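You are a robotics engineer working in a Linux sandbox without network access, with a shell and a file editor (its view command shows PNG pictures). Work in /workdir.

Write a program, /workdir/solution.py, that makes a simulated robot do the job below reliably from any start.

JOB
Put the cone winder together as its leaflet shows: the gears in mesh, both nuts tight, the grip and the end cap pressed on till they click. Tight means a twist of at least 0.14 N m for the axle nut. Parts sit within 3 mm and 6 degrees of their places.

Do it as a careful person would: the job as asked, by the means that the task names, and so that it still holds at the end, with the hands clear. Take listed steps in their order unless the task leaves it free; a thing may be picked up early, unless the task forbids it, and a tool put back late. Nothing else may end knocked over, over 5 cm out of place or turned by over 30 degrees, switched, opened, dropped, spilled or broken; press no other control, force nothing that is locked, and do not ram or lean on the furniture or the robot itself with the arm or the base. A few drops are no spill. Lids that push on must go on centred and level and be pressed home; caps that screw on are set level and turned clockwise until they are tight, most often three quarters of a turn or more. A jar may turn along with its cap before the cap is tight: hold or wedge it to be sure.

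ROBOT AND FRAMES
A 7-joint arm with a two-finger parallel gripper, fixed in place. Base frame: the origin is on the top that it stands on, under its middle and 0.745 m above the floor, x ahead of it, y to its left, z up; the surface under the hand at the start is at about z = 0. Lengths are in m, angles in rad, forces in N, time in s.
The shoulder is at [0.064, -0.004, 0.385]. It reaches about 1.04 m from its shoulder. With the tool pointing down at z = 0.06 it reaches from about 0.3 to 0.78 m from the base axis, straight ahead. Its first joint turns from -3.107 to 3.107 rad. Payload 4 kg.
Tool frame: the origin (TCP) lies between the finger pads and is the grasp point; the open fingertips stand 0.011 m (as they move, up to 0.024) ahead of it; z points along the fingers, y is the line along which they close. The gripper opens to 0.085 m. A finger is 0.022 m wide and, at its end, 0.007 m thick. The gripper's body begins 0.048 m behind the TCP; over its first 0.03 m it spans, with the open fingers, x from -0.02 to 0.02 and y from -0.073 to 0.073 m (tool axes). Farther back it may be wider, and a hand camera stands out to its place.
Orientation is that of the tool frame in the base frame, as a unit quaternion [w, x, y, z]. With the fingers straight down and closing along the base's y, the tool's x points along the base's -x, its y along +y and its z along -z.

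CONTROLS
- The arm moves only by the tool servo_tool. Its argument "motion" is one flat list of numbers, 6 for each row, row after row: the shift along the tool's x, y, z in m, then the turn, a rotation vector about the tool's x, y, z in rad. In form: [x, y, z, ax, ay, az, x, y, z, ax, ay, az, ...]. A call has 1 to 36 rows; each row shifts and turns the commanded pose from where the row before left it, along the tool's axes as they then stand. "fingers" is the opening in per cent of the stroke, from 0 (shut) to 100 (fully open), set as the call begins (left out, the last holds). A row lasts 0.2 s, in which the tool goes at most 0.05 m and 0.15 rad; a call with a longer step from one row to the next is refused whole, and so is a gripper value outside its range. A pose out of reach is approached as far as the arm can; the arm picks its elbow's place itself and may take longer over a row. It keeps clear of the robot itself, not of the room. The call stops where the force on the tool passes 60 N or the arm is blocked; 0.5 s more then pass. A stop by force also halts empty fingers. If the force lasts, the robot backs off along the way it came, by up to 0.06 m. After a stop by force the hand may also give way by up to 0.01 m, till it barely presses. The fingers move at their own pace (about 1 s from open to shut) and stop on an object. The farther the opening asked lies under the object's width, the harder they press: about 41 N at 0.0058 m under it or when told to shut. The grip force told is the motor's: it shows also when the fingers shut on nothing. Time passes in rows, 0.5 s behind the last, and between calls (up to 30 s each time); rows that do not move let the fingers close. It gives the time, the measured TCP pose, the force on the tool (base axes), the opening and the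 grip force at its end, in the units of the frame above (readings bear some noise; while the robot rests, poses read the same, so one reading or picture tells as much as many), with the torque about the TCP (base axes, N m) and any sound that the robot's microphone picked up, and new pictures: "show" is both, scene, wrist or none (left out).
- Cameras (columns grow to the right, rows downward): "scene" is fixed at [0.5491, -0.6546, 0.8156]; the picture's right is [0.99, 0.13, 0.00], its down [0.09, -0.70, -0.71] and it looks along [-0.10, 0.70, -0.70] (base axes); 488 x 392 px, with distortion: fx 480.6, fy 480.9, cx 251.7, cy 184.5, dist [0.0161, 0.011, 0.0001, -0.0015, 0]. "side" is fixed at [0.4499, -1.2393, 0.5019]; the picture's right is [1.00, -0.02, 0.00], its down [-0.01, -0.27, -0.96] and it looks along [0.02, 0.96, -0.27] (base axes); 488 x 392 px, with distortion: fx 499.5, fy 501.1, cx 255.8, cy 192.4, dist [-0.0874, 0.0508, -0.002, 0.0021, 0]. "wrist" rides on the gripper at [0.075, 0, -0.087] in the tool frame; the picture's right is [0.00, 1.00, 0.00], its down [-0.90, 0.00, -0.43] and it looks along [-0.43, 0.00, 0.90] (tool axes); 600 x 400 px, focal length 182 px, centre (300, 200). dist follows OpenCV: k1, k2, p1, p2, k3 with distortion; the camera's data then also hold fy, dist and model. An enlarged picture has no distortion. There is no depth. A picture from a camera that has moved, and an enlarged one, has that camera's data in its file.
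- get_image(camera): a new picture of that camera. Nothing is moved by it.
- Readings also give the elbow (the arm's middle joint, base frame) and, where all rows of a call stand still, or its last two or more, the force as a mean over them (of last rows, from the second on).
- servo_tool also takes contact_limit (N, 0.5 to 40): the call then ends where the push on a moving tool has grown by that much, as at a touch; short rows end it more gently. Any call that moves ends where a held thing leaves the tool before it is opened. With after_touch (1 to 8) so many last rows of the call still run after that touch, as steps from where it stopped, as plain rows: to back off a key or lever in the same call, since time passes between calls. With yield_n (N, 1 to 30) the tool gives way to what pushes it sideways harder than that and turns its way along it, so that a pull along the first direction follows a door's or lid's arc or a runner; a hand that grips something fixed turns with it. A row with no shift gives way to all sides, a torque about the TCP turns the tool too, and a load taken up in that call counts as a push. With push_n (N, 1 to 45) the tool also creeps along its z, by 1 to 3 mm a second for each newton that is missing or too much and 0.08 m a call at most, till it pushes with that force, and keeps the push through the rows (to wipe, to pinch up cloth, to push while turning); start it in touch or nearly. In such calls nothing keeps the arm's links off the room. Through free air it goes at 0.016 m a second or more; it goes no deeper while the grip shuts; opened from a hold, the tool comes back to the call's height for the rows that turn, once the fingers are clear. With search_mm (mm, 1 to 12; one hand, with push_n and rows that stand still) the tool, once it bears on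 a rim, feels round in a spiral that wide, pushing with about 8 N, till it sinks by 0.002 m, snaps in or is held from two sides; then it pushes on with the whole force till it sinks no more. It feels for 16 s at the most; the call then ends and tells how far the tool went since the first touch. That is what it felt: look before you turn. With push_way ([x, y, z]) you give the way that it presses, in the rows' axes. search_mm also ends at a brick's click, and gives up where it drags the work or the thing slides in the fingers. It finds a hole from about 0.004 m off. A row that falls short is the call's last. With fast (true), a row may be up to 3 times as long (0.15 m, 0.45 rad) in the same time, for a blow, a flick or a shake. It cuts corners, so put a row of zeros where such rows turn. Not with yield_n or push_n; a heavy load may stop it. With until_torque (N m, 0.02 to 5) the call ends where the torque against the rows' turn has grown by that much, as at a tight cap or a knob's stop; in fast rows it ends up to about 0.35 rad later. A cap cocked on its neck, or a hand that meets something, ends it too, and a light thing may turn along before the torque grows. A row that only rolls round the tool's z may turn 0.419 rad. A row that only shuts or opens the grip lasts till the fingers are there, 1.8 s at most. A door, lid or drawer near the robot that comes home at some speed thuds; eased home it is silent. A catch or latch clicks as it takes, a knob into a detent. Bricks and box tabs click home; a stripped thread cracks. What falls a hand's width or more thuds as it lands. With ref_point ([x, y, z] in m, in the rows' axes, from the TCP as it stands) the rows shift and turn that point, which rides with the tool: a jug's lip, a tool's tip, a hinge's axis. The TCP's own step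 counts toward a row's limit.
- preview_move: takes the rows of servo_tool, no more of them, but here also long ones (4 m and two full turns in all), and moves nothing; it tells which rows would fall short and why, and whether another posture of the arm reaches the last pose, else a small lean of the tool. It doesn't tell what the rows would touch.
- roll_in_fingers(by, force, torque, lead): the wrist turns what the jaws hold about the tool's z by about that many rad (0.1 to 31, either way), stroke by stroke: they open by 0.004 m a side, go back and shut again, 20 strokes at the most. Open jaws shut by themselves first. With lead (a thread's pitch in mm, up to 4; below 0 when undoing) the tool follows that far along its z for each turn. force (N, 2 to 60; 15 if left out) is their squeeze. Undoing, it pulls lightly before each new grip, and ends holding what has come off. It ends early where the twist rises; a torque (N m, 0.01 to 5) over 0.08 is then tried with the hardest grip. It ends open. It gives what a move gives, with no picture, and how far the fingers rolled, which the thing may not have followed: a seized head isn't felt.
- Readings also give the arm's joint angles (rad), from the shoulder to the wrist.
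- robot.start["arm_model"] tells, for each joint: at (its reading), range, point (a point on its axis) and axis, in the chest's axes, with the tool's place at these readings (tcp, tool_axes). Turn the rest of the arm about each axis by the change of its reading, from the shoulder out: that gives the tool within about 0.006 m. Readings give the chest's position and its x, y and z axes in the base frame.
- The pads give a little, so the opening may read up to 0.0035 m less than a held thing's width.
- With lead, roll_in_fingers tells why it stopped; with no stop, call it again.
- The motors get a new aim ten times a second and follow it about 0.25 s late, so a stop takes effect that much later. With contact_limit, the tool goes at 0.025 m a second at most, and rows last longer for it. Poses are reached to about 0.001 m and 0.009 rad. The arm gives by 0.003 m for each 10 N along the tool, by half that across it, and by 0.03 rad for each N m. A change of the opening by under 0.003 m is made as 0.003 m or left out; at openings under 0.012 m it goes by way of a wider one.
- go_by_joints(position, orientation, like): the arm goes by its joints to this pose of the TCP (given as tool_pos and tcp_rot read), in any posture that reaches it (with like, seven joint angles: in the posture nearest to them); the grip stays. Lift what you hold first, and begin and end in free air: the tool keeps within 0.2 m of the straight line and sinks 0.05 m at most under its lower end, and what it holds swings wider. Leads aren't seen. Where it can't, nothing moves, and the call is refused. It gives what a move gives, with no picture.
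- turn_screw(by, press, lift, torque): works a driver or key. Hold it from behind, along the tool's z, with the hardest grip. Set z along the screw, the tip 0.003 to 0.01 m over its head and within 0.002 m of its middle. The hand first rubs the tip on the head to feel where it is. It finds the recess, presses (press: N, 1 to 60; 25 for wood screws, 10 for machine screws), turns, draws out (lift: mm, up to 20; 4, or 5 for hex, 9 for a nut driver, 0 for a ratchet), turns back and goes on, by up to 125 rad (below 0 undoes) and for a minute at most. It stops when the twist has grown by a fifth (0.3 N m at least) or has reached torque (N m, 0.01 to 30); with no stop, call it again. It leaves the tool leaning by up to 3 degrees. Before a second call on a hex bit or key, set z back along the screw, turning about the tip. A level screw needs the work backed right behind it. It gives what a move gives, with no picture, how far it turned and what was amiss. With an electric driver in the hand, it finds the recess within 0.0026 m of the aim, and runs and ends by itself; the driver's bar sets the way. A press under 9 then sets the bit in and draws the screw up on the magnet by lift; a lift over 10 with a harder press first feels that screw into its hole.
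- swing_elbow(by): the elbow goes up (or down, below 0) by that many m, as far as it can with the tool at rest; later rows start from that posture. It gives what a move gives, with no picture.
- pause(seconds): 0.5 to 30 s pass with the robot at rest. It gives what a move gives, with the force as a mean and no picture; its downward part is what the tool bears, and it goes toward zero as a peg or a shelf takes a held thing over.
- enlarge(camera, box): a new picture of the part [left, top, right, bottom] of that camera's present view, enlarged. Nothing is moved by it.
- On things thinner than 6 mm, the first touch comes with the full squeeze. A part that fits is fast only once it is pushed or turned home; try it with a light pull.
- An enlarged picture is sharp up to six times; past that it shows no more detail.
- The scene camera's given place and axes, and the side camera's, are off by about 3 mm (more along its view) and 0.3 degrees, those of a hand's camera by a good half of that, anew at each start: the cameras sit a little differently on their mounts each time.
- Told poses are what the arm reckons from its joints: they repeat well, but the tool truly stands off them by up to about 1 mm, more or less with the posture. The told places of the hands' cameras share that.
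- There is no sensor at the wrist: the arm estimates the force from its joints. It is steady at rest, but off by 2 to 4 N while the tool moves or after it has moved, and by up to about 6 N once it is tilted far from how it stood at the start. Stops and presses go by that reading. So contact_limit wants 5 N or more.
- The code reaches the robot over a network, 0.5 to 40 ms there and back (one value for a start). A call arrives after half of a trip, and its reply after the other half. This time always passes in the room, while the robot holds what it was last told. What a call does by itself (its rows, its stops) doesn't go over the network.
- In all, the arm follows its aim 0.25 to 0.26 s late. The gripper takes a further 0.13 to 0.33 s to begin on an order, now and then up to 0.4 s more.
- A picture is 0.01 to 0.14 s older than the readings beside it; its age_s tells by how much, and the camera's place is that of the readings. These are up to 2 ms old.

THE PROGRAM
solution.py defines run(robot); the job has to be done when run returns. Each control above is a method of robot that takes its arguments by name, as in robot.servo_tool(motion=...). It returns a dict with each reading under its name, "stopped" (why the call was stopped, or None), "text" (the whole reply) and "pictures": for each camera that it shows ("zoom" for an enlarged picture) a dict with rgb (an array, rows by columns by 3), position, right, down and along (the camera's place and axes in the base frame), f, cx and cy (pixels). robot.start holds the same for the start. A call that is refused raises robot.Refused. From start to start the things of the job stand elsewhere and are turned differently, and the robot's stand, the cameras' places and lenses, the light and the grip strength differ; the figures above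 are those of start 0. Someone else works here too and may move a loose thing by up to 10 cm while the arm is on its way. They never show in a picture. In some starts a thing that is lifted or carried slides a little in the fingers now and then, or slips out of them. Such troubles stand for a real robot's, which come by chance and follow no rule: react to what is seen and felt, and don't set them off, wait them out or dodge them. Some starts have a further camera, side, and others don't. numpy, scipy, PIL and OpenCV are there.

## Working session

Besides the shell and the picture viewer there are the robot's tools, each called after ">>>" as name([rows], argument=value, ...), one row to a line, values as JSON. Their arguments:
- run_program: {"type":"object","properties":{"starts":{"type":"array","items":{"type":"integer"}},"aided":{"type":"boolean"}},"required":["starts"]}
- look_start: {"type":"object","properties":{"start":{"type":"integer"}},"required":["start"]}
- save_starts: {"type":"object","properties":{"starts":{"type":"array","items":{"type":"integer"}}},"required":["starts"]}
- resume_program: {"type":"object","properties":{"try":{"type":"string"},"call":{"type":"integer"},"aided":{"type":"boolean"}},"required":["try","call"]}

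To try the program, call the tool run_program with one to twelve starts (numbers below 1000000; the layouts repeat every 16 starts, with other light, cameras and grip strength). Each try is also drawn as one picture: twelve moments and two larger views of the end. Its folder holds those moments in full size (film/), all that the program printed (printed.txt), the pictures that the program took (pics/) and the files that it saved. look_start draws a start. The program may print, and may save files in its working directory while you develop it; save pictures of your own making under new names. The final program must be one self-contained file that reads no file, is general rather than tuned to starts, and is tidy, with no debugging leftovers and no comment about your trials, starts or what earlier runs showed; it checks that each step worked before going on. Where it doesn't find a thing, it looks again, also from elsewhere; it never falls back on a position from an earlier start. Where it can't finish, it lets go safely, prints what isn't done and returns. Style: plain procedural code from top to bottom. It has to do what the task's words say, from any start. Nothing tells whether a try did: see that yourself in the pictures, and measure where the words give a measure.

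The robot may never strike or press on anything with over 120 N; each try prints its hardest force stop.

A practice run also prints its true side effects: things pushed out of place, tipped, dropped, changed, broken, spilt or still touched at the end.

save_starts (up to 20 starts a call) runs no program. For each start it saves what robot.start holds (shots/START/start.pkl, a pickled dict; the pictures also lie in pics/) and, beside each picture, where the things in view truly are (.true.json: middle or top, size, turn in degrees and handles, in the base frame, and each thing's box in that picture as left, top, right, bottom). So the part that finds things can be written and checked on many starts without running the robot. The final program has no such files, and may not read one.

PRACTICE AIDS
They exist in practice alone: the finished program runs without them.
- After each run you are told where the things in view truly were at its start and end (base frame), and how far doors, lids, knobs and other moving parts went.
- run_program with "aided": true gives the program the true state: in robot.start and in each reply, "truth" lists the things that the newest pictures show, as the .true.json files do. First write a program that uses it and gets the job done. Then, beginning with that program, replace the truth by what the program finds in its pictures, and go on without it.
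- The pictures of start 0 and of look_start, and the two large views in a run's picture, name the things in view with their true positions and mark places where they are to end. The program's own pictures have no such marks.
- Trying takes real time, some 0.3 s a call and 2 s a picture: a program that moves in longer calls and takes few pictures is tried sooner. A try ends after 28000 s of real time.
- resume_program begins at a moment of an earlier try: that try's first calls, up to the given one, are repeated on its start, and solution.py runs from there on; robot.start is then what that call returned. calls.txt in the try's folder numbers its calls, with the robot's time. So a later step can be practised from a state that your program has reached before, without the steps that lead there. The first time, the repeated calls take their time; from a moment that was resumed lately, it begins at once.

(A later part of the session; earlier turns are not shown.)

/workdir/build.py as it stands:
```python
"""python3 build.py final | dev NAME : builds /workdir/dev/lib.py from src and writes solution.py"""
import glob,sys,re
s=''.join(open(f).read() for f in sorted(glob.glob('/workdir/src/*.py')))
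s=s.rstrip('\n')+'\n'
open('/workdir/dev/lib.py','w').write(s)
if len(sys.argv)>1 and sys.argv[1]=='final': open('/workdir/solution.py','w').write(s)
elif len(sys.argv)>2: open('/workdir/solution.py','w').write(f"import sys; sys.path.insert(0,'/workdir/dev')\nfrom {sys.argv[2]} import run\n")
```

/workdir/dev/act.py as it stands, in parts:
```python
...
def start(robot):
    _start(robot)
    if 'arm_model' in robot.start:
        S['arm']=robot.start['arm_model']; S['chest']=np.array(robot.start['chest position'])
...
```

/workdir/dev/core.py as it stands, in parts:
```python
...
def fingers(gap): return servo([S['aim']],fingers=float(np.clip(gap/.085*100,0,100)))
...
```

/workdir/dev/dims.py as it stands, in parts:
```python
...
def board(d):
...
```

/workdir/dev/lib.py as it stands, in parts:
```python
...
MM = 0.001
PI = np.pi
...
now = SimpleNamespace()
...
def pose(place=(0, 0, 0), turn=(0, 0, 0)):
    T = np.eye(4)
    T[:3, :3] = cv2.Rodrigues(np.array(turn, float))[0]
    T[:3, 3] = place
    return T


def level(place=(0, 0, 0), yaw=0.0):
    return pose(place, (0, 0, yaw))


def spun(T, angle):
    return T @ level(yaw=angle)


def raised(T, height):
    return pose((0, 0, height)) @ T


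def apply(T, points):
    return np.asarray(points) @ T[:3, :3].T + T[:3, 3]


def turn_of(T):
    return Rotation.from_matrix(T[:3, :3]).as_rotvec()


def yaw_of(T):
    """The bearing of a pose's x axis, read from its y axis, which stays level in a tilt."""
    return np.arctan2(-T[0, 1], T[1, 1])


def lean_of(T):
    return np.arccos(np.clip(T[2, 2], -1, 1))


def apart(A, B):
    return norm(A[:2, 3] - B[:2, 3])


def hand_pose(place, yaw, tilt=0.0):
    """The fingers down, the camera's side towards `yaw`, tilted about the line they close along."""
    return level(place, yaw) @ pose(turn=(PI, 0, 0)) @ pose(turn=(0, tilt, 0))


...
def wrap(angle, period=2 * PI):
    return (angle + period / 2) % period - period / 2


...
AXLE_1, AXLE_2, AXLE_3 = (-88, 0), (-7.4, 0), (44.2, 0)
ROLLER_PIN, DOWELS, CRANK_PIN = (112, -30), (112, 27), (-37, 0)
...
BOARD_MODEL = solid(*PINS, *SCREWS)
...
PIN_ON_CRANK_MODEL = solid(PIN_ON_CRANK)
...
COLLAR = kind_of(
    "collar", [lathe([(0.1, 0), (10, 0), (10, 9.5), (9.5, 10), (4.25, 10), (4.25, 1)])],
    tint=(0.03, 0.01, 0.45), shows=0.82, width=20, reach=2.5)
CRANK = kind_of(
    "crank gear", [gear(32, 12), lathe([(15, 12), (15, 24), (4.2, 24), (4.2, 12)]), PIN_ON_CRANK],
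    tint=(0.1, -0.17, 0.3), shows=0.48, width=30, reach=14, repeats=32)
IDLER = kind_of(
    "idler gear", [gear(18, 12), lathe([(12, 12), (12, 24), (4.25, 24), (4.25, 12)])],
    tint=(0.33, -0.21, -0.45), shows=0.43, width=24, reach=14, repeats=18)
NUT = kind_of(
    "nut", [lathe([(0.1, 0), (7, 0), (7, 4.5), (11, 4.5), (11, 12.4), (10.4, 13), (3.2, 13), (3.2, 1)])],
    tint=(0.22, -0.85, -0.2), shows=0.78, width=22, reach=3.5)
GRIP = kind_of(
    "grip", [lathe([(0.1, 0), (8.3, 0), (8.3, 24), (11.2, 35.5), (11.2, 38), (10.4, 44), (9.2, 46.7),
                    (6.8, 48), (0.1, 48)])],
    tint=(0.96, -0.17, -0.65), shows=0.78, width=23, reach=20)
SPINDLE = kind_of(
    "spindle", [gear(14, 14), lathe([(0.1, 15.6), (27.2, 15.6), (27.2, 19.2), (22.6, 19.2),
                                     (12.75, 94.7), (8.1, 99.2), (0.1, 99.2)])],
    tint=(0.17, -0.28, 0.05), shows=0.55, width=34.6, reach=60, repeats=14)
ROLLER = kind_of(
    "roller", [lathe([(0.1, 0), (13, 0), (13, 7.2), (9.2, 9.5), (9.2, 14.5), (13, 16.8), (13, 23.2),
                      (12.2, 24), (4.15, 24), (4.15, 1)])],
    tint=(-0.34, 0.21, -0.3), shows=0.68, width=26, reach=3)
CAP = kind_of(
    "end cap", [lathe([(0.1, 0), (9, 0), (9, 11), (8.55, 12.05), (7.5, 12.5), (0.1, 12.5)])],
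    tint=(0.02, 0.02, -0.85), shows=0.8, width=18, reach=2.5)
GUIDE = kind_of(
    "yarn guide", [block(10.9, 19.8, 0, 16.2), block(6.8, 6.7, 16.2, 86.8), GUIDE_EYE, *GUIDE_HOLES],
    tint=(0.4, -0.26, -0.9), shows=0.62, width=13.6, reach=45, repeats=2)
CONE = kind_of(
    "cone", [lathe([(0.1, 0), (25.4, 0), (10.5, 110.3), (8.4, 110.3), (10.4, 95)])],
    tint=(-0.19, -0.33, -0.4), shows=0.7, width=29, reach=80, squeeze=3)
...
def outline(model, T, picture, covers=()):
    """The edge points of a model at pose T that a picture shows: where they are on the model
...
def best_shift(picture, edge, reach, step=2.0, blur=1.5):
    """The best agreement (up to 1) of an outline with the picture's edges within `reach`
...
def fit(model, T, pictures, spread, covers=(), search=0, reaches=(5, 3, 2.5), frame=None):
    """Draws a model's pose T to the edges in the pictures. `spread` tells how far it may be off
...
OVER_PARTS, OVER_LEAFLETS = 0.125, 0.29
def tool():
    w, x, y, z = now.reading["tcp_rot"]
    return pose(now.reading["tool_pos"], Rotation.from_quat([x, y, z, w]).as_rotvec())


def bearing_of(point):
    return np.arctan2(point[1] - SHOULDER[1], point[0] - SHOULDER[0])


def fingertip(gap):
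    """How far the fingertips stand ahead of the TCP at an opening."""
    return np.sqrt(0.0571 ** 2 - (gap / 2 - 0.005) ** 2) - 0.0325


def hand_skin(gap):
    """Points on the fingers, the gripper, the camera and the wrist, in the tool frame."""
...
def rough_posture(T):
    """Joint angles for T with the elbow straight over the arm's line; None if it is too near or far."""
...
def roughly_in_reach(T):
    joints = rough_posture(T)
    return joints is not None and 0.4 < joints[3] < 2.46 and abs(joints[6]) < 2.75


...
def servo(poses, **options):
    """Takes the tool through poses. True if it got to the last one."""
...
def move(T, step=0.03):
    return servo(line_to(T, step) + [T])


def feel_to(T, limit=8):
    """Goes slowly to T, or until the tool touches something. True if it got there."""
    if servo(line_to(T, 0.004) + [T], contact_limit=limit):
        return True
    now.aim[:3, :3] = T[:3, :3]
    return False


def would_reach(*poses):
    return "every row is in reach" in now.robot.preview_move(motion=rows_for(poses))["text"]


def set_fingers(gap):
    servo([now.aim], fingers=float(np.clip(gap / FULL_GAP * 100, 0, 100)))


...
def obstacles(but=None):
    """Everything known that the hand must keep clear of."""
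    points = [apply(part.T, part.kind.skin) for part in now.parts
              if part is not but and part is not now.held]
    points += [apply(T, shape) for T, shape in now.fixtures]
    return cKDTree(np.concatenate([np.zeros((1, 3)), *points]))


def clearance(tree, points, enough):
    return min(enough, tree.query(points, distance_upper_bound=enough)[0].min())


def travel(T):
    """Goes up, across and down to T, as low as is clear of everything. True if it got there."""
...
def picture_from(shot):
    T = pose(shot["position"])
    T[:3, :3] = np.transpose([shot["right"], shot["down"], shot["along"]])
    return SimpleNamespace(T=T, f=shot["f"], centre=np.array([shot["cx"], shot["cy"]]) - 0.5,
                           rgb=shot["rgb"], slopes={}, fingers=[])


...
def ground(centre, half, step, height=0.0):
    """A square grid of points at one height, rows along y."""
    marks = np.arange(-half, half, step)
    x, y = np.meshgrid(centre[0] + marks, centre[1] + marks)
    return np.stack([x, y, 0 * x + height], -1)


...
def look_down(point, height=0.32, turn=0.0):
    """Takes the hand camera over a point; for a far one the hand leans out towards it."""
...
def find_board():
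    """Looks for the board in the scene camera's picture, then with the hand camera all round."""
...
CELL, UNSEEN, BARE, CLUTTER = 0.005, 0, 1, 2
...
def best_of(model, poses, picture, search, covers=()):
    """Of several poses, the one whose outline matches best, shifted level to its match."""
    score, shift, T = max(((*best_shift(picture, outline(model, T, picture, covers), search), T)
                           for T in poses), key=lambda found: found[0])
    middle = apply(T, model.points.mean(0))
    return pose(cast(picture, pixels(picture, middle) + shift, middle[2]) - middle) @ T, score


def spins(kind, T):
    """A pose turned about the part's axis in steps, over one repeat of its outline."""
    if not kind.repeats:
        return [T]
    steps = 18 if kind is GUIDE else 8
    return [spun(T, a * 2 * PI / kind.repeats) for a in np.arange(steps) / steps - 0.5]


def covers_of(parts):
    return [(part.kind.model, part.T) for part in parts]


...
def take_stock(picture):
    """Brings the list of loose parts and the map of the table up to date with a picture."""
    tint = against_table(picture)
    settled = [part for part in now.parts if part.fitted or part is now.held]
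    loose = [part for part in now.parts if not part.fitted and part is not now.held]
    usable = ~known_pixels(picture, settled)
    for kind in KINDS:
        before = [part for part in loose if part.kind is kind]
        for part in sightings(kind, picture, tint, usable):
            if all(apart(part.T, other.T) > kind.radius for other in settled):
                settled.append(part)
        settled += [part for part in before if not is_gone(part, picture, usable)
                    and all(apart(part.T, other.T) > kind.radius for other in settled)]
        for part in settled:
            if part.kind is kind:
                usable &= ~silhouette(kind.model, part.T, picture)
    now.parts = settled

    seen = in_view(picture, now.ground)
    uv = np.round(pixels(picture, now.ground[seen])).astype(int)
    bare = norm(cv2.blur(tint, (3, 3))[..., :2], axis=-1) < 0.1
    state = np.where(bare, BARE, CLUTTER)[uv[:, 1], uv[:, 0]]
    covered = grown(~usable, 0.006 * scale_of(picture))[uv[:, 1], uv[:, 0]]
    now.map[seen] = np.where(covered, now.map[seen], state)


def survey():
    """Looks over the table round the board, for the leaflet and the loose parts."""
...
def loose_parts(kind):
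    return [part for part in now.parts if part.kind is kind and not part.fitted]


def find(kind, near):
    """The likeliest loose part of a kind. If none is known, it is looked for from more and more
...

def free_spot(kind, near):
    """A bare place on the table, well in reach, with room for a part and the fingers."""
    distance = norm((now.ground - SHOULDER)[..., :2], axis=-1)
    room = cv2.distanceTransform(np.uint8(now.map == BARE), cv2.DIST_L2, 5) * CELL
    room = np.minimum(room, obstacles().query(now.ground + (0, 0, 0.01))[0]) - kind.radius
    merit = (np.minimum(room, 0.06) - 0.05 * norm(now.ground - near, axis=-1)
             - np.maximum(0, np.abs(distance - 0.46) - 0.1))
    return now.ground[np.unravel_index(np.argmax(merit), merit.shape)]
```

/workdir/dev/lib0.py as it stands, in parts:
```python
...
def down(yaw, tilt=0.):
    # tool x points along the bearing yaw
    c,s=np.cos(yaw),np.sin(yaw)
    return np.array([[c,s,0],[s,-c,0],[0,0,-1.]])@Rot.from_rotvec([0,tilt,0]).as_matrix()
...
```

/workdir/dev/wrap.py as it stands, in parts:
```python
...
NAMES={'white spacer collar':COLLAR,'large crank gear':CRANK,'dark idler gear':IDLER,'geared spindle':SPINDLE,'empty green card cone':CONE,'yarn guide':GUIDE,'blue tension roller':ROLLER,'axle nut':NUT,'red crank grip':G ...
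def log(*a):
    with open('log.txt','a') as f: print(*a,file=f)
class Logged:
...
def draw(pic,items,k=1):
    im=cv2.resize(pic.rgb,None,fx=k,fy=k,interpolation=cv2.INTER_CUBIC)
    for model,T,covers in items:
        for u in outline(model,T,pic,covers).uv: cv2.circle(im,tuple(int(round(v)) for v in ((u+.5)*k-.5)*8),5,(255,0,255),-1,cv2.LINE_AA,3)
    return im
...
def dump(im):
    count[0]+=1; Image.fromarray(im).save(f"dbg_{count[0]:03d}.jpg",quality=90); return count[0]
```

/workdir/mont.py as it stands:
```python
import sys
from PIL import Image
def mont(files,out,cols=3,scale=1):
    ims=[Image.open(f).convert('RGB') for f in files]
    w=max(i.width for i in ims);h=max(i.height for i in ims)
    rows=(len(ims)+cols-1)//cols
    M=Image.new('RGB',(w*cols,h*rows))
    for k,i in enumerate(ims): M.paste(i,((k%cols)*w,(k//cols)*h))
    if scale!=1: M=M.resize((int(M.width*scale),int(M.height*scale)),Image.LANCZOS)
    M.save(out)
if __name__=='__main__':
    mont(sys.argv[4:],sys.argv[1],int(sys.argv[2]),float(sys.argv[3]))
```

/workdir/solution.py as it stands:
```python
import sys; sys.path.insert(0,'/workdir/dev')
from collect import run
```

View /tmp/m.png

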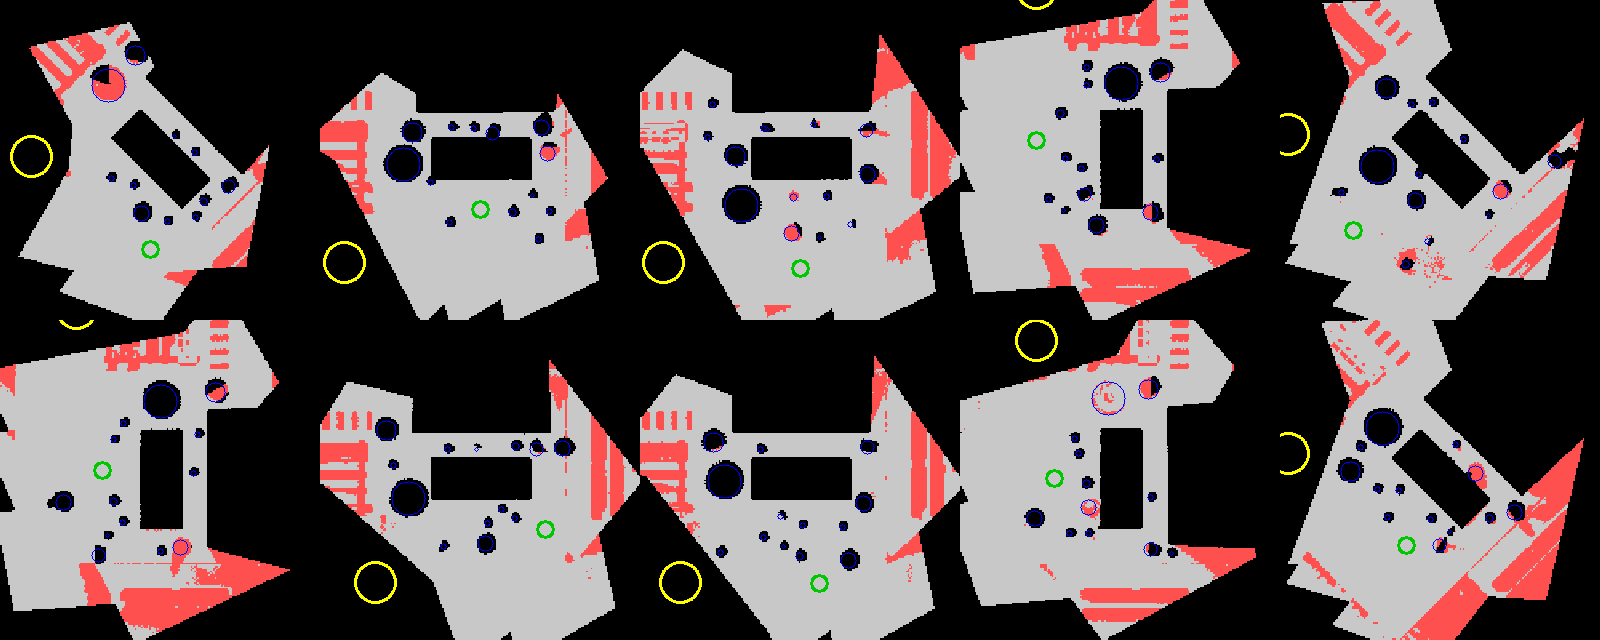

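```bash
cd /workdir; python3 - <<'E'
s=open('src/70_find.py').read()
s=s.replace("now.map[seen] = np.where(covered, now.map[seen], state)","now.map[seen] = np.where(covered, np.where(now.map[seen] == BARE, BARE, UNSEEN), state)")
s=s.replace('''def free_spot(kind, near):''','''def free_spot(kind):''').replace("0.05 * norm(now.ground - near, axis=-1)","0.15 * norm(now.ground - now.board[:3, 3], axis=-1)")
open('src/70_find.py','w').write(s)
E
cat > src/80_handle.py <<'E'

# ---------------------------------------------------------------- picking up and setting down

OPEN_BY = 0.014
ALL_ROUND = np.radians(np.arange(0, 360, 6))


def grasp_pose(kind, T, yaw, tilt):
    """The hand's pose for holding a standing part. A tilted hand takes a low part near the
    lower corner of its pads."""
    corner = np.clip(0.02 * tilt, -0.006, 0.006) * (kind.height - kind.reach < 0.012)
    height = kind.reach + (0.011 - abs(corner)) * abs(np.sin(tilt))
    return hand_pose(raised(T, height)[:3, 3], yaw, tilt) @ pose((corner, 0, -fingertip(kind.width)))


def grasp_yaws(kind, T, tilt):
    """The fingers close on flats of the crank gear's hub, beside its pin, and beside the guide's eye."""
    if kind is CRANK:
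        return yaw_of(T) + np.radians([-36, 0, 36, 144, 180, 216])
    if kind is GUIDE:
        return yaw_of(T) + np.radians([90, 270] if abs(tilt) < 0.5 else [0, 90, 180, 270])
    return ALL_ROUND


def over(G, kind):
    """The hand's pose above G from where it looks before it goes down."""
    return raised(G, max(0.15 - G[2, 3], kind.height - kind.reach + 0.03))


def ranked(hands, part, worth=lambda G: 0.0):
    """Those of the hand's poses that it can reach and has room in, the best first."""
    tree, body, found = obstacles(but=part), hand_skin(part.kind.width + OPEN_BY), []
    clutter = now.ground[now.map == CLUTTER]
    clutter = cKDTree(np.concatenate([np.zeros((1, 3)), *(clutter + (0, 0, z) for z in (0.01, 0.03, 0.05))]))
    for G in hands:
        if roughly_in_reach(G) and roughly_in_reach(raised(G, max(0, 0.19 - G[2, 3]))):
            points = apply(G, body)
            room = clearance(tree, points, 0.02)
            if room > 0.0025:
                joints = rough_posture(G)
                near_base = max(0.0, joints[3] - 2.1)
                merit = (50 * room + 500 * min(room, 0.006) + 60 * clearance(clutter, points, 0.02)
                         - (0.15 + 3 * near_base) * abs(joints[6]) - 4 * near_base)
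                found.append((merit + worth(G), G))
    return [G for _, G in sorted(found, key=lambda choice: -choice[0])]


def grasps(part, seats):
    """The ways to take a loose part, the best first: straight down, and so that it can be seated."""
    kind, T = part.kind, part.T
    hands = [grasp_pose(kind, T, yaw, tilt) for tilt in (0, -0.25, 0.25, -0.4, 0.4, -0.55, 0.55, -0.7, 0.7)
             for yaw in grasp_yaws(kind, T, tilt)]
    tree, body = obstacles(but=part), hand_skin(kind.width + OPEN_BY)

    def worth(G):
        tilt = PI - lean_of(G)
        if tilt > 0.1:
            return -2 - 3 * tilt
        if len(seats) > 2:
            return 0.0
        return max(200 * clearance(tree, apply(H, body), 0.008) if roughly_in_reach(H) else -1.0
                   for H in (seat @ inv(T) @ G for seat in seats))

    return ranked(hands, part, worth)


def go_over(hands, kind):
    """Goes above the first of the hand's poses that the arm can get down to, and returns it."""
    tried = []
    for G in hands:
        if len(tried) < 6 and all(norm(turn_of(G @ inv(other))) > 0.14 for other in tried):
            tried.append(G)
            if travel(over(G, kind)) and would_reach(G):
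                return G
    return None


def measure_part(part):
    """Measures a loose part closely, with all around it. False if it isn't where it was."""
    kind, place = part.kind, part.T
    take_stock(snap(place[:3, 3], 0.26))
    there = [other for other in loose_parts(kind) if apart(other.T, place) < 0.012]
    now.parts = [other for other in now.parts if not any(other is same for same in there)]
    if not there:
        return False
    picture = snap(apply(there[0].T, (0, 0, kind.height / 2)), max(2 * kind.radius, 0.6 * kind.height) + 0.03)
    spread = [0.003, 0.003, 0, 0, 0, 0.1 * (kind.repeats > 0)]
    T = best_of(kind.model, spins(kind, there[0].T), picture, 16)[0]
    part.T, score, _ = fit(kind.model, T, [picture], spread)
    if kind is CRANK:
        part.T = by_crank_pin(part.T, picture)
    if kind is COLLAR and fit(NUT.model, T, [picture], spread)[1] > score:
        part.kind = NUT  # a nut that shines looks white
    if score > 0.5 * kind.shows:
        now.parts.append(part)
    return score > 0.5 * kind.shows and part.kind is kind


def by_crank_pin(T, picture):
    """Turns the crank gear's pose by whole teeth till its pin is where the picture shows it."""
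    return max((spun(T, tooth * PI / 16) for tooth in range(32)),
               key=lambda U: best_shift(picture, outline(PIN_ON_CRANK_MODEL, U, picture), 2, 1, 1.2)[0])


def holds(kind):
    return now.reading["gripper_force"] > 2 and now.reading["finger_gap"] > kind.width - kind.squeeze + 0.001


def still_held():
    """Whether the part is still in the fingers. One that has slipped out has to be found again."""
    part = now.held
    if holds(part.kind):
        part.T = tool() @ now.grasp
        return True
    now.parts = [other for other in now.parts if other is not part]
    now.held = None
    return False


def pick_up(part, seats):
    """Takes a loose part off the table. True if it is in the fingers."""
    kind = part.kind
    set_fingers(kind.width + OPEN_BY)
    hands = grasps(part, seats)
    if not (hands and travel(over(hands[0], kind)) or look_down(part.T[:3, 3])):
        return False
    if not measure_part(part):
        return False
    G = go_over(grasps(part, seats), kind)
    if G is None:
        return False
    if move(raised(G, kind.height - kind.reach + 0.012)) and feel_to(G, 10):
        set_fingers(kind.width - kind.squeeze)
        if holds(kind) and abs(now.reading["finger_gap"] - kind.width) < 0.004:
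            now.held, now.grasp = part, inv(tool()) @ part.T
            now.grasp[1, 3] = 0
            move(raised(now.aim, 0.05), 0.015)
            return still_held()
        set_fingers(kind.width + OPEN_BY)
    move(over(G, kind))
    return False


def measure_held():
    """Measures how the part sits in the fingers. False if it is no longer there."""
    if not still_held():
        return False
    part, kind = now.held, now.held.kind
    picture = snap(apply(part.T, (0, 0, 0.4 * kind.height)), max(2 * kind.radius, 0.6 * kind.height) + 0.025)
    pads = tool() @ pose((0, 0, fingertip(kind.width) - 0.005))
    T = best_of(kind.model, spins(kind, part.T), picture, 10)[0] if kind.repeats > 2 else part.T
    spread = [0.001, 0.001, 0.001, 0.003, 0.02, 0.03 * (kind.repeats > 0)]
    part.T, part.score, _ = fit(kind.model, T, [picture], spread, search=12, frame=pads)
    now.grasp = inv(tool()) @ part.T
    return True


def let_go():
    """Opens the fingers and takes them up, clear of the part."""
    part, now.held = now.held, None
    part.T = tool() @ now.grasp
    set_fingers(part.kind.width + OPEN_BY - 0.002)
    move(over(now.aim, part.kind))


def set_down():
    """Stands the held part on a free spot of the table. True if it was let go there."""
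    part = now.held
    for _ in range(3):
        spot = free_spot(part.kind)
        hands = [level(spot, yaw) @ inv(now.grasp) for yaw in ALL_ROUND]
        G = go_over(ranked(hands, part), part.kind)
        if not measure_held():
            return False
        take_stock(snap(spot, 0.26))
        if G is not None and obstacles().query(spot)[0] > part.kind.radius + 0.015:
            G = level(spot, yaw_of(G @ now.grasp)) @ inv(now.grasp)
            move(raised(G, 0.015))
            feel_to(raised(G, -0.002), 6)
            if not still_held():
                return False
            let_go()
            part.T = level(part.T[:3, 3] * (1, 1, 0), yaw_of(part.T))
            return True
    return False

E
cat > src/85_fit.py <<'E'

# ---------------------------------------------------------------- fitting parts to their pins

def near_covers(point, but=None):
    return covers_of(part for part in now.parts if part is not but and norm(part.T[:3, 3] - point) < 0.15)


def on_board(at, height, yaw=0.0):
    return now.board @ level(np.r_[at, height] * MM, yaw)


def pin_shift(base, top):
    """How far the top of a pin stands from where it is thought to be. The pin is one of the
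    board's, or on the fitted part `base`."""
    model, T = (BOARD_MODEL, now.board) if base is None else (base.kind.model, base.T)
    if base and base.kind is CRANK:
        model = PIN_ON_CRANK_MODEL
    picture = snap(top - (0, 0, 0.008), 0.06)
    seen, score, _ = fit(model, T, [picture], [0.001, 0.001, 0.0002], near_covers(top, base), search=8)
    return pose((seen - T)[:3, 3] * (score > 0.3))


def lower_on(seats, top, base, short=0.002):
    """Carries the held part to a pin whose top is `top` high, and lowers it to one of its seats
    or till it bears on something. Returns how far above its seat it stands; None if it is lost."""
    part, kind = now.held, now.held.kind
    hands = ranked([seat @ inv(now.grasp) for seat in seats], part)
    if not hands:
        raise RuntimeError(f"there is no room for the hand to fit the {kind.name}")
    seat = hands[0] @ now.grasp
    clear = top - seat[2, 3]
    back = pose((-kind.radius - 0.02, 0, 0))
    if not travel(raised(hands[0], max(clear + 0.012, OVER_PARTS - seat[2, 3])) @ back) or not still_held():
        return None
    take_stock(snap(seat[:3, 3], 0.26))
    move(raised(hands[0], clear + 0.012) @ back)
    seat = pin_shift(base, raised(seat, clear)[:3, 3]) @ seat
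    if not measure_held():
        return None
    G = seat @ inv(now.grasp)
    move(raised(G, clear + 0.012))
    move(raised(G, clear + 0.003))
    feel_to(G)
    if still_held() and (part.T - seat)[2, 3] > max(short, clear - 0.004):
        servo([now.aim] * 2, push_n=10, search_mm=3)
    return (part.T - seat)[2, 3] if now.held and still_held() else None


def lift_off(top):
    """Draws the held part up off its pin."""
    move(raised(now.aim, max(0.0, top + 0.012 - now.held.T[2, 3])), 0.01)


def press_till_click():
    for force in (15, 25):
        servo([now.aim] * 8, push_n=force)
        if now.reading.get("heard") == "snap":
            return True
    return False


def press_with_fingertips(part):
    top = raised(part.T, part.kind.height)[:3, 3]
    set_fingers(0)
    G = hand_pose(top, yaw_of(now.aim) + PI) @ pose((0, 0, -fingertip(0)))
    move(raised(G, 0.01))
    feel_to(raised(G, -0.006), 6)
    clicked = press_till_click()
    move(raised(G, 0.05))
    return clicked


def tighten_nut():
    """Runs the held nut down its thread. True when it bears the full twist."""
    for _ in range(6):
        now.reading = now.robot.roll_in_fingers(by=25, force=15, torque=0.25, lead=1)
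        now.aim = tool()
        if "torque asked for" in (now.reading["stopped"] or ""):
            return True
    return False


def measure_fitted(part, seat):
    """Measures a part on its pin. True if it sits within a millimetre or two of its seat."""
    kind = part.kind
    picture = snap(apply(seat, (0, 0, 0.4 * kind.height)), max(2 * kind.radius, 0.6 * kind.height) + 0.025)
    covers = near_covers(seat[:3, 3], part)
    T = best_of(kind.model, spins(kind, level(seat[:3, 3], yaw_of(part.T))), picture, 6, covers)[0]
    T = level(seat[:3, 3], yaw_of(T))
    T, score, _ = fit(kind.model, T, [picture], [0.0005, 0.0005, 0.003, 0, 0, 0.05 * (kind.repeats > 0)],
                      covers, search=10)
    part.T = by_crank_pin(T, picture) if kind is CRANK else T
    part.score = score
    return score > 0.5 * kind.shows and norm((T - seat)[:3, 3]) < 0.0025


def look_at_fitted(part):
    kind, seat = part.kind, level(part.seat[:3, 3], yaw_of(part.T))
    hands = [hand_pose(seat[:3, 3] * (1, 1, 0) + (0, 0, max(0.16, seat[2, 3] + kind.height + 0.05)), yaw)
             for yaw in ALL_ROUND]
    travel(min(hands, key=lambda G: abs(wrap(yaw_of(G) + PI - bearing_of(G[:3, 3])))))
    return measure_fitted(part, seat)


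def meshing(neighbour, kind, at):
    """The seats of a gear in which its teeth fall between those of its neighbour."""
    turn = (PI - neighbour.kind.repeats * yaw_of(inv(now.board) @ neighbour.T)) / kind.repeats + PI
    return [on_board(at, 28, turn + tooth * 2 * PI / kind.repeats) for tooth in range(kind.repeats)]


def round_seats(T):
    return [spun(T, yaw) for yaw in ALL_ROUND]


def install(kind, seats, top, base=None):
    """Fits one part: fetches it, lowers it on its pin, makes it fast and checks it."""
    near = now.board[:3, 3]
    for _ in range(12):
        if not now.held:
            part = find(kind, near)
            near = part.T[:3, 3]
            if not pick_up(part, seats):
                near = tool()[:3, 3] * (1, 1, 0)
                continue
            if PI - lean_of(now.aim) > 0.1:
                set_down()
                near = tool()[:3, 3] * (1, 1, 0)
                continue
            measure_held()
        part = now.held
        short = {NUT: 0.0085, GRIP: 0.008, CAP: 0.005}.get(kind, 0.002) if 0 else (
            0.0085 if kind is NUT else 0.008 if kind is GRIP else 0.005 if kind is CAP else 0.002)
        left = lower_on(seats, top * MM, base, short)
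        if left is None:
            near = tool()[:3, 3] * (1, 1, 0)
            continue
        if left > short:
            lift_off(top * MM)
            continue
        fast = tighten_nut() if kind is NUT else press_till_click() if kind is GRIP or kind is CAP else True
        part.seat = seats[0]
        let_go()
        part.fitted = True
        if not fast and kind is not NUT:
            fast = press_with_fingertips(part)
        if measure_fitted(part, part.seat) and fast:
            return part
        raise RuntimeError(f"the {kind.name} does not sit right")
    raise RuntimeError(f"the {kind.name} could not be fitted")

E
cat > src/90_run.py <<'E'

# ---------------------------------------------------------------- the job

def assemble():
    now.board = find_board()
    survey()
    for axle, top in ((AXLE_1, 64.3), (AXLE_2, 64.3), (AXLE_3, 66.8)):
        install(COLLAR, round_seats(on_board(axle, 18)), top)
    crank = install(CRANK, [on_board(AXLE_1, 28)], 64.3)
    idler = install(IDLER, meshing(crank, IDLER, AXLE_2), 64.3)
    for axle in (AXLE_1, AXLE_2):
        install(NUT, round_seats(on_board(axle, 52.5)), 64.3)
    look_at_fitted(crank)
    install(GRIP, round_seats(crank.T @ pose(np.r_[CRANK_PIN, 12] * MM)), 64, crank)
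    look_at_fitted(idler)
    spindle = install(SPINDLE, meshing(idler, SPINDLE, AXLE_3), 66.8)
    install(ROLLER, round_seats(on_board(ROLLER_PIN, 18)), 51.7)
    install(CAP, round_seats(on_board(ROLLER_PIN, 43.7)), 51.7)
    install(GUIDE, [on_board(DOWELS, 18, yaw) for yaw in (0, PI)], 30.5)
    install(CONE, round_seats(on_board(AXLE_3, 47.7)), 127.2, spindle)


def run(robot):
    now.robot, now.reading = robot, robot.start
    now.aim, now.held, now.parts, now.fixtures = tool(), None, [], []
    now.mount = inv(tool()) @ picture_from(robot.start["pictures"]["wrist"]).T
    try:
        assemble()
        print("The cone winder is put together.")
    except (RuntimeError, robot.Refused) as trouble:
        print(f"Not done: {trouble}.")
    move(raised(now.aim, max(0.0, 0.25 - now.aim[2, 3])))
E
cat > dev/full.py <<'E'
from wrap import *
import lib,functools,traceback
def f3(v,k=1e3,n=1): return np.round(np.asarray(v)*k,n).tolist()
def brief(v):
    if isinstance(v,SimpleNamespace): return getattr(v,'name',None) or (v.kind.name if hasattr(v,'kind') else 'pic')
    if isinstance(v,np.ndarray) and v.shape==(4,4): return f"T{f3(v[:3,3])} yaw {np.degrees(yaw_of(v)):.1f} lean {np.degrees(lean_of(v)):.1f}"
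    if isinstance(v,np.ndarray): return f3(v)
    if isinstance(v,list): return f"[{len(v)}]"
    if isinstance(v,(float,np.floating)): return round(float(v),4)
    return v
def true_of(part):
    c=[t for t in (now.robot.truth or []) if NAMES.get(t['name']) is part.kind]
    if not c: return ''
    m=apply(part.T,(0,0,part.kind.height/2)); t=min(c,key=lambda t:norm(t['centre']-m))
    return f"TRUE-d {f3(t['centre']-m)} yaw {t['yaw']} tilt {t['tilt']}"
last=[None]
def traced(name,after=None):
    fn=getattr(lib,name)
    def w(*a,**k):
        b=(now.grasp.copy() if now.held else None,now.held)
        r=fn(*a,**k)
        log('##',now.robot.n,round(now.reading['clock']),name,*[brief(v) for v in a],'->',brief(r),*(after(a,r,b) if after else ()))
        return r
    setattr(lib,name,w)
_snap=lib.snap
def snap(*a): last[0]=_snap(*a); return last[0]
lib.snap=snap
def shown(part): return 'dbg',dump(draw(last[0],[(part.kind.model,part.T,())]))
def a_held(a,r,b):
    if not r: return ()
    p=now.held; return 'score',round(p.score,2),'grasp',f3(now.grasp[:3,3]),'d',f3((now.grasp-b[0])[:3,3]),f3(turn_of(now.grasp@inv(b[0])),57.3),true_of(p),*shown(p)
def a_still(a,r,b):
    return ()
_sh=lib.still_held
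def still_held():
    p=now.held; r=_sh()
    if not r:
        log('## LOST',now.robot.n,p.kind.name,brief(tool()),'board',f3(apply(inv(now.board),tool()[:3,3]))); print('LOST',now.robot.n,p.kind.name,f3(tool()[2,3]))
    return r
lib.still_held=still_held
traced('find_board'); traced('survey',lambda a,r,b:[p.kind.name[:4] for p in now.parts]); traced('find'); traced('go_over'); traced('pick_up'); traced('set_down'); traced('pin_shift'); traced('lower_on'); traced('tighten_nut'); traced('press_till_click'); traced('press_with_fingertips')
traced('measure_part',lambda a,r,b:(brief(a[0].T),true_of(a[0]),*shown(a[0])))
traced('measure_held',a_held)
traced('measure_fitted',lambda a,r,b:('score',round(a[0].score,2),f3((a[0].T-a[1])[:3,3]),round(np.degrees(yaw_of(inv(now.board)@a[0].T)),1),true_of(a[0]),*shown(a[0])))
def run(robot):
    t=time.time()
    try: lib.run(Logged(robot))
    except Exception: print(traceback.format_exc()[-900:])
    print('calls',now.robot.n,'sim',now.reading['clock'],'real',round(time.time()-t))
E
python3 build.py dev full; python3 -c "
import sys; sys.path.insert(0,'dev'); import full"
```

```text
(no output)
```

>>> run_program(starts=[10], aided=true)

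```text
start 10: the program ran to its end; ended at 233 s after 190 calls; force stops 0; side effects: cw collar0 is still touched; picture: runs/024_start10/film.png
truly, at the start (base frame, m): white spacer collar middle [0.324, 0.153, 0.005], turned -168.0 degrees; white spacer collar middle [0.215, 0.22, 0.005], turned 12.0 degrees; white spacer collar middle [0.274, 0.165, 0.005], turned 19.0 degrees; large crank gear middle [0.185, 0.332, 0.018], turned -17.0 degrees; dark idler gear middle [0.166, 0.457, 0.012], turned -75.0 degrees; geared spindle middle [0.64, 0.334, 0.05], turned 94.0 degrees; empty green card cone middle [0.438, 0.127, 0.055], turned -173.0 degrees; yarn guide middle [0.6, 0.432, 0.053], turned -2.0 degrees; blue tension roller middle [0.621, 0.217, 0.012], turned 28.0 degrees; axle nut middle [0.415, 0.424, 0.007], turned -139.0 degrees; axle nut middle [0.546, 0.217, 0.007], turned 117.0 degrees; red crank grip middle [0.368, 0.25, 0.024], turned 21.0 degrees; black end cap middle [0.569, 0.12, 0.007], turned -111.0 degrees
truly, at the end (base frame, m): white spacer collar middle [0.348, 0.321, 0.229], turned -137.0 degrees; white spacer collar middle [0.215, 0.22, 0.005], turned 12.0 degrees; white spacer collar middle [0.274, 0.165, 0.005], turned 19.0 degrees; large crank gear middle [0.185, 0.332, 0.018], turned -17.0 degrees; dark idler gear middle [0.166, 0.457, 0.012], turned -75.0 degrees; geared spindle middle [0.64, 0.334, 0.05], turned 94.0 degrees; empty green card cone middle [0.438, 0.127, 0.055], turned -173.0 degrees; yarn guide middle [0.6, 0.432, 0.053], turned -2.0 degrees; blue tension roller middle [0.621, 0.217, 0.012], turned 28.0 degrees; axle nut middle [0.415, 0.424, 0.007], turned -139.0 degrees; axle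 nut middle [0.546, 0.217, 0.007], turned 117.0 degrees; red crank grip middle [0.368, 0.25, 0.024], turned 21.0 degrees; black end cap middle [0.569, 0.12, 0.007], turned -111.0 degrees; cone winder leaflet middle [0.435, 0.564, 0.133], turned 0.0 degrees; shaft lever middle [0.087, 0.5, 0.006], turned 0.0 degrees; shaft lever middle [0.043, 0.5, 0.006], turned 0.0 degrees
Not done: the collar could not be fitted.
calls 190 sim 233.0 real 248
```

```bash
cd /workdir; cat > l.sh <<'E'
d=$(ls -d runs/$1*/ | tail -1); [ -n "$2" ] && d=$(ls -d runs/$1*_start$2/ | tail -1); grep '^##' $d/log.txt | cut -c4-${3:-210}
E
chmod +x l.sh; ./l.sh 024 | head -24; grep -v '^##' runs/024_start10/log.txt | sed -n 48,80p | cut -c1-250
```

```text
25 41 find_board -> T[434.5, 319.8, 0.0] yaw 0.0 lean 0.0
44 68 survey -> None cran cone spin idle yarn grip roll nut nut coll coll coll end 
44 68 find collar [434.5, 319.8, 0.0] -> collar
49 83 measure_part collar -> True T[323.0, 152.6, -0.0] yaw -0.0 lean 0.0 TRUE-d [1.0, 0.4, 0.0] yaw -168.0 tilt 0 dbg 1
52 86 go_over [306] collar -> T[323.0, 152.6, 26.9] yaw -156.0 lean 180.0
56 93 pick_up collar [60] -> True
57 93 measure_held -> True score 0.57 grasp [-1.0, -0.3, 27.1] d [-1.0, -0.3, 0.3] [-0.0, -1.1, 0.0] TRUE-d [1.8, 0.5, 0.3] yaw -168.0 tilt 0 dbg 2
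63 99 pin_shift None [346.5, 319.8, 64.3] -> T[-0.1, -0.5, -0.0] yaw -0.0 lean 0.0
64 99 measure_held -> True score 0.57 grasp [-1.3, -0.2, 27.6] d [-0.3, 0.0, 0.5] [0.0, -0.1, 0.0] TRUE-d [1.0, 1.7, 1.1] yaw -138.0 tilt 1 dbg 3
67 102 lower_on [60] 0.0643 None 0.002 -> 0.034
74 109 pin_shift None [346.5, 319.8, 64.3] -> T[-0.3, -0.5, 0.0] yaw -0.0 lean 0.0
75 109 measure_held -> True score 0.62 grasp [-2.1, -0.4, 28.1] d [-0.8, -0.2, 0.5] [0.0, -0.6, 0.0] TRUE-d [1.4, 2.2, 1.9] yaw -138.0 tilt 0 dbg 4
78 113 lower_on [60] 0.0643 None 0.002 -> 0.0333
85 122 pin_shift None [346.5, 319.8, 64.3] -> T[-0.4, -0.1, 0.1] yaw -0.0 lean 0.0
86 122 measure_held -> True score 0.57 grasp [-1.9, -0.0, 27.9] d [0.2, 0.4, -0.2] [-0.0, -0.0, -0.0] TRUE-d [2.6, 0.1, 1.3] yaw 169.0 tilt 0 dbg 5
89 126 lower_on [60] 0.0643 None 0.002 -> 0.0335
96 136 pin_shift None [346.5, 319.8, 64.3] -> T[-0.1, -0.4, -0.0] yaw -0.0 lean 0.0
97 136 measure_held -> True score 0.63 grasp [-1.8, -0.1, 28.1] d [0.1, -0.1, 0.3] [0.0, 0.4, -0.0] TRUE-d [1.8, 1.7, 2.2] yaw -138.0 tilt 1 dbg 6
100 140 lower_on [60] 0.0643 None 0.002 -> 0.0333
107 146 pin_shift None [346.5, 319.8, 64.3] -> T[-0.1, -0.3, -0.0] yaw -0.0 lean 0.0
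108 146 measure_held -> True score 0.59 grasp [-1.9, -0.4, 28.4] d [-0.1, -0.2, 0.3] [-0.0, -0.0, 0.0] TRUE-d [2.3, 1.8, 1.6] yaw -138.0 tilt 1 dbg 7
111 150 lower_on [60] 0.0643 None 0.002 -> 0.0327
118 157 pin_shift None [346.5, 319.8, 64.3] -> T[-0.3, -0.7, 0.0] yaw -0.0 lean 0.0
119 157 measure_held -> True score 0.56 grasp [-2.2, -0.4, 28.4] d [-0.3, -0.0, -0.0] [0.0, -0.4, 0.0] TRUE-d [2.1, 2.0, 2.3] yaw -137.0 tilt 1 dbg 8
48 enlarge {'camera': 'wrist'} 
49 enlarge {'camera': 'wrist'} 
50 go_by_joints {} t: 85.0 | p: [0.3224, 0.1525, 0.1495] | F: [0.9, 0.7, 0.9] | gap: 0.034 | grip: 0.0 | q: [0.52, 0.492, 0.003, 2.311, -0.017, 0.339, -0.079]
51 servo_tool {'motion': 2} t: 85.9 | p: [0.3226, 0.1526, 0.1496] | F: [0.7, 0.6, 0.8] | gap: 0.034 | grip: 0.0 | q: [0.52, 0.492, 0.003, 2.309, -0.017, 0.34, -0.079]
52 preview_move {'motion': 1} every row is in reach
53 servo_tool {'motion': 5} t: 87.5 | p: [0.323, 0.1523, 0.0459] | F: [1.5, -0.6, 0.8] | gap: 0.034 | grip: 0.1 | q: [0.511, 0.827, -0.007, 2.332, -0.019, -0.016, -0.073]
54 servo_tool {'motion': 6, 'contact_limit': 10} t: 89.2 | p: [0.323, 0.1526, 0.0267] | F: [1.6, 0.5, 3.4] | gap: 0.034 | grip: 0.0 | q: [0.511, 0.89, -0.007, 2.323, -0.021, -0.072, -0.073]
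55 servo_tool {'motion': 1, 'fingers': 15.294117647058824} t: 91.1 | p: [0.323, 0.1526, 0.0268] | F: [1.5, 0.4, 3.4] | gap: 0.0201 | grip: 24.9 | q: [0.511, 0.89, -0.007, 2.323, -0.021, -0.072, -0.075]
56 servo_tool {'motion': 5} t: 92.7 | p: [0.3232, 0.1525, 0.0768] | F: [0.3, 0.7, 0.1] | gap: 0.0201 | grip: 26.1 | q: [0.513, 0.726, -0.003, 2.337, -0.021, 0.08, -0.073]
57 enlarge {'camera': 'wrist'} 
58 servo_tool {'motion': 4} t: 94.2 | p: [0.3229, 0.153, 0.1605] | F: [0.4, -0.7, 0.7] | gap: 0.0201 | grip: 26.4 | q: [0.522, 0.461, 0.003, 2.299, -0.016, 0.382, -0.08]
59 go_by_joints {} t: 95.7 | p: [0.3295, 0.296, 0.1596] | F: [0.8, 0.4, 1.2] | gap: 0.0201 | grip: 25.8 | q: [0.806, 0.579, -0.026, 2.014, 0.017, 0.529, 0.105]
60 servo_tool {'motion': 2} t: 96.7 | p: [0.3291, 0.295, 0.1511] | F: [0.6, 1.0, 2.2] | gap: 0.0201 | grip: 25.9 | q: [0.799, 0.599, -0.03, 2.019, 0.017, 0.506, 0.108]
61 enlarge {'camera': 'wrist'} 
62 servo_tool {'motion': 3} t: 98.6 | p: [0.3297, 0.2957, 0.1025] | F: [0.7, -1.7, 2.9] | gap: 0.0201 | grip: 26.3 | q: [0.805, 0.714, -0.024, 2.04, 0.023, 0.368, 0.103]
63 enlarge {'camera': 'wrist'} 
64 enlarge {'camera': 'wrist'} 
65 servo_tool {'motion': 2} t: 99.8 | p: [0.3469, 0.3194, 0.104] | F: [0.3, -1.2, 0.9] | gap: 0.0201 | grip: 26.6 | q: [0.813, 0.742, -0.024, 1.941, 0.021, 0.44, 0.098]
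66 servo_tool {'motion': 2} t: 100.7 | p: [0.3469, 0.3198, 0.095] | F: [1.4, 0.1, 2.9] | gap: 0.0201 | grip: 26.1 | q: [0.813, 0.763, -0.024, 1.941, 0.021, 0.419, 0.098]
67 servo_tool {'motion': 14, 'contact_limit': 8} t: 102.5 | p: [0.3472, 0.3201, 0.0796] | F: [0.1, -1.2, 3.6] | gap: 0.0201 | grip: 26.1 | q: [0.815, 0.799, -0.023, 1.941, 0.023, 0.382, 0.096] | stopped in row 6: the force on the tool changed by as m
68 servo_tool {'motion': 4} t: 103.8 | p: [0.3469, 0.3195, 0.1045] | F: [0.5, -1.4, -0.3] | gap: 0.0201 | grip: 26.0 | q: [0.812, 0.742, -0.026, 1.939, 0.023, 0.442, 0.094]
69 servo_tool {'motion': 3} t: 105.1 | p: [0.3472, 0.3197, 0.1596] | F: [0.0, -0.8, 0.3] | gap: 0.0201 | grip: 25.6 | q: [0.805, 0.621, -0.035, 1.915, 0.023, 0.588, 0.094]
70 go_by_joints {} t: 106.1 | p: [0.3298, 0.2962, 0.1601] | F: [0.7, -0.1, 0.7] | gap: 0.0201 | grip: 25.9 | q: [0.794, 0.579, -0.038, 2.011, 0.024, 0.532, 0.099]
71 servo_tool {'motion': 2} t: 107.0 | p: [0.3293, 0.2956, 0.1519] | F: [1.4, -1.4, 3.2] | gap: 0.0201 | grip: 25.8 | q: [0.794, 0.597, -0.038, 2.018, 0.026, 0.508, 0.098]
72 enlarge {'camera': 'wrist'} 
73 servo_tool {'motion': 3} t: 109.0 | p: [0.3299, 0.2957, 0.1032] | F: [0.7, -0.1, 1.8] | gap: 0.0201 | grip: 25.8 | q: [0.799, 0.712, -0.031, 2.04, 0.033, 0.37, 0.093]
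74 enlarge {'camera': 'wrist'} 
75 enlarge {'camera': 'wrist'} 
76 servo_tool {'motion': 2} t: 110.2 | p: [0.3472, 0.3198, 0.1046] | F: [-0.9, -1.6, 1.2] | gap: 0.0201 | grip: 26.1 | q: [0.806, 0.738, -0.033, 1.948, 0.031, 0.428, 0.089]
77 servo_tool {'motion': 2} t: 111.2 | p: [0.3472, 0.32, 0.0948] | F: [1.0, -1.8, 2.9] | gap: 0.0201 | grip: 26.1 | q: [0.806, 0.761, -0.031, 1.95, 0.033, 0.403, 0.087]
78 servo_tool {'motion': 14, 'contact_limit': 8} t: 112.9 | p: [0.3473, 0.3201, 0.0795] | F: [-0.1, -1.9, 3.6] | gap: 0.0201 | grip: 25.7 | q: [0.808, 0.798, -0.03, 1.95, 0.035, 0.367, 0.086] | stopped in row 6: the force on the tool changed by as mu
79 servo_tool {'motion': 4} t: 114.3 | p: [0.3475, 0.3206, 0.1048] | F: [1.2, -0.2, 0.3] | gap: 0.0201 | grip: 26.3 | q: [0.805, 0.738, -0.035, 1.946, 0.033, 0.429, 0.086]
80 servo_tool {'motion': 3} t: 115.5 | p: [0.3471, 0.3202, 0.1602] | F: [-0.4, -0.9, 0.9] | gap: 0.0201 | grip: 25.7 | q: [0.798, 0.614, -0.045, 1.927, 0.031, 0.569, 0.086]
```

```bash
cd /workdir; d=runs/024_start10; python3 mont.py /tmp/m.png 2 1 $d/dbg_001.jpg $d/dbg_002.jpg $d/dbg_003.jpg $d/dbg_006.jpg; sed -n 1,141p dev/core.py | grep -n -A22 "def fit"
```

```text
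68:def fit(model,pics,T0,spread,frame=None,covers=(),shift=0,reaches=(5,3,2.5),camera=None):
69-    F=pose(T0[:3,3]) if frame is None else frame
70-    spread=np.r_[spread,np.zeros(6) if camera is None else camera]; free=np.flatnonzero(spread)
71-    def place(x,pic):
72-        v=np.zeros(12); v[free]=x*spread[free]
73-        T=F@pose(v[:3],v[3:6])@inv(F)@T0
74-        return (T if pic is None or camera is None else pic['T']@inv(pic['T']@pose(v[6:9],v[9:]))@T),v[6:]
75-    x=np.zeros(len(free))
76-    for reach in reaches:
77-        seen=[]
78-        for pic in pics:
79-            i,uv,n,w=outline(model,pic,place(x,pic)[0],covers)
80-            if len(i)<8: continue
81-            if shift: uv=uv+best_shift(pic,uv,n,w,shift)[0]
82-            off,q=nearest_edges(pic,uv,n,reach)
83-            seen.append((pic,model['points'][i],uv+off[:,None]*n,n,np.sqrt(q*np.minimum(w,6)/6)))
84-        if not seen: return T0,0.,np.zeros(6)
85-        def misfit(x):
86-            r=np.concatenate([q*np.sum((pixels(pic,apply(inv(pic['T'])@place(x,pic)[0],P))-uv)*n,1) for pic,P,uv,n,q in seen])
87-            c=reach/3
88-            return np.r_[np.sign(r)*c*np.sqrt(np.log1p((r/c)**2)),2*x]
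89-        x=least_squares(misfit,x,max_nfev=10,diff_step=None,method='lm').x; shift=0
90-    sc=[]
```

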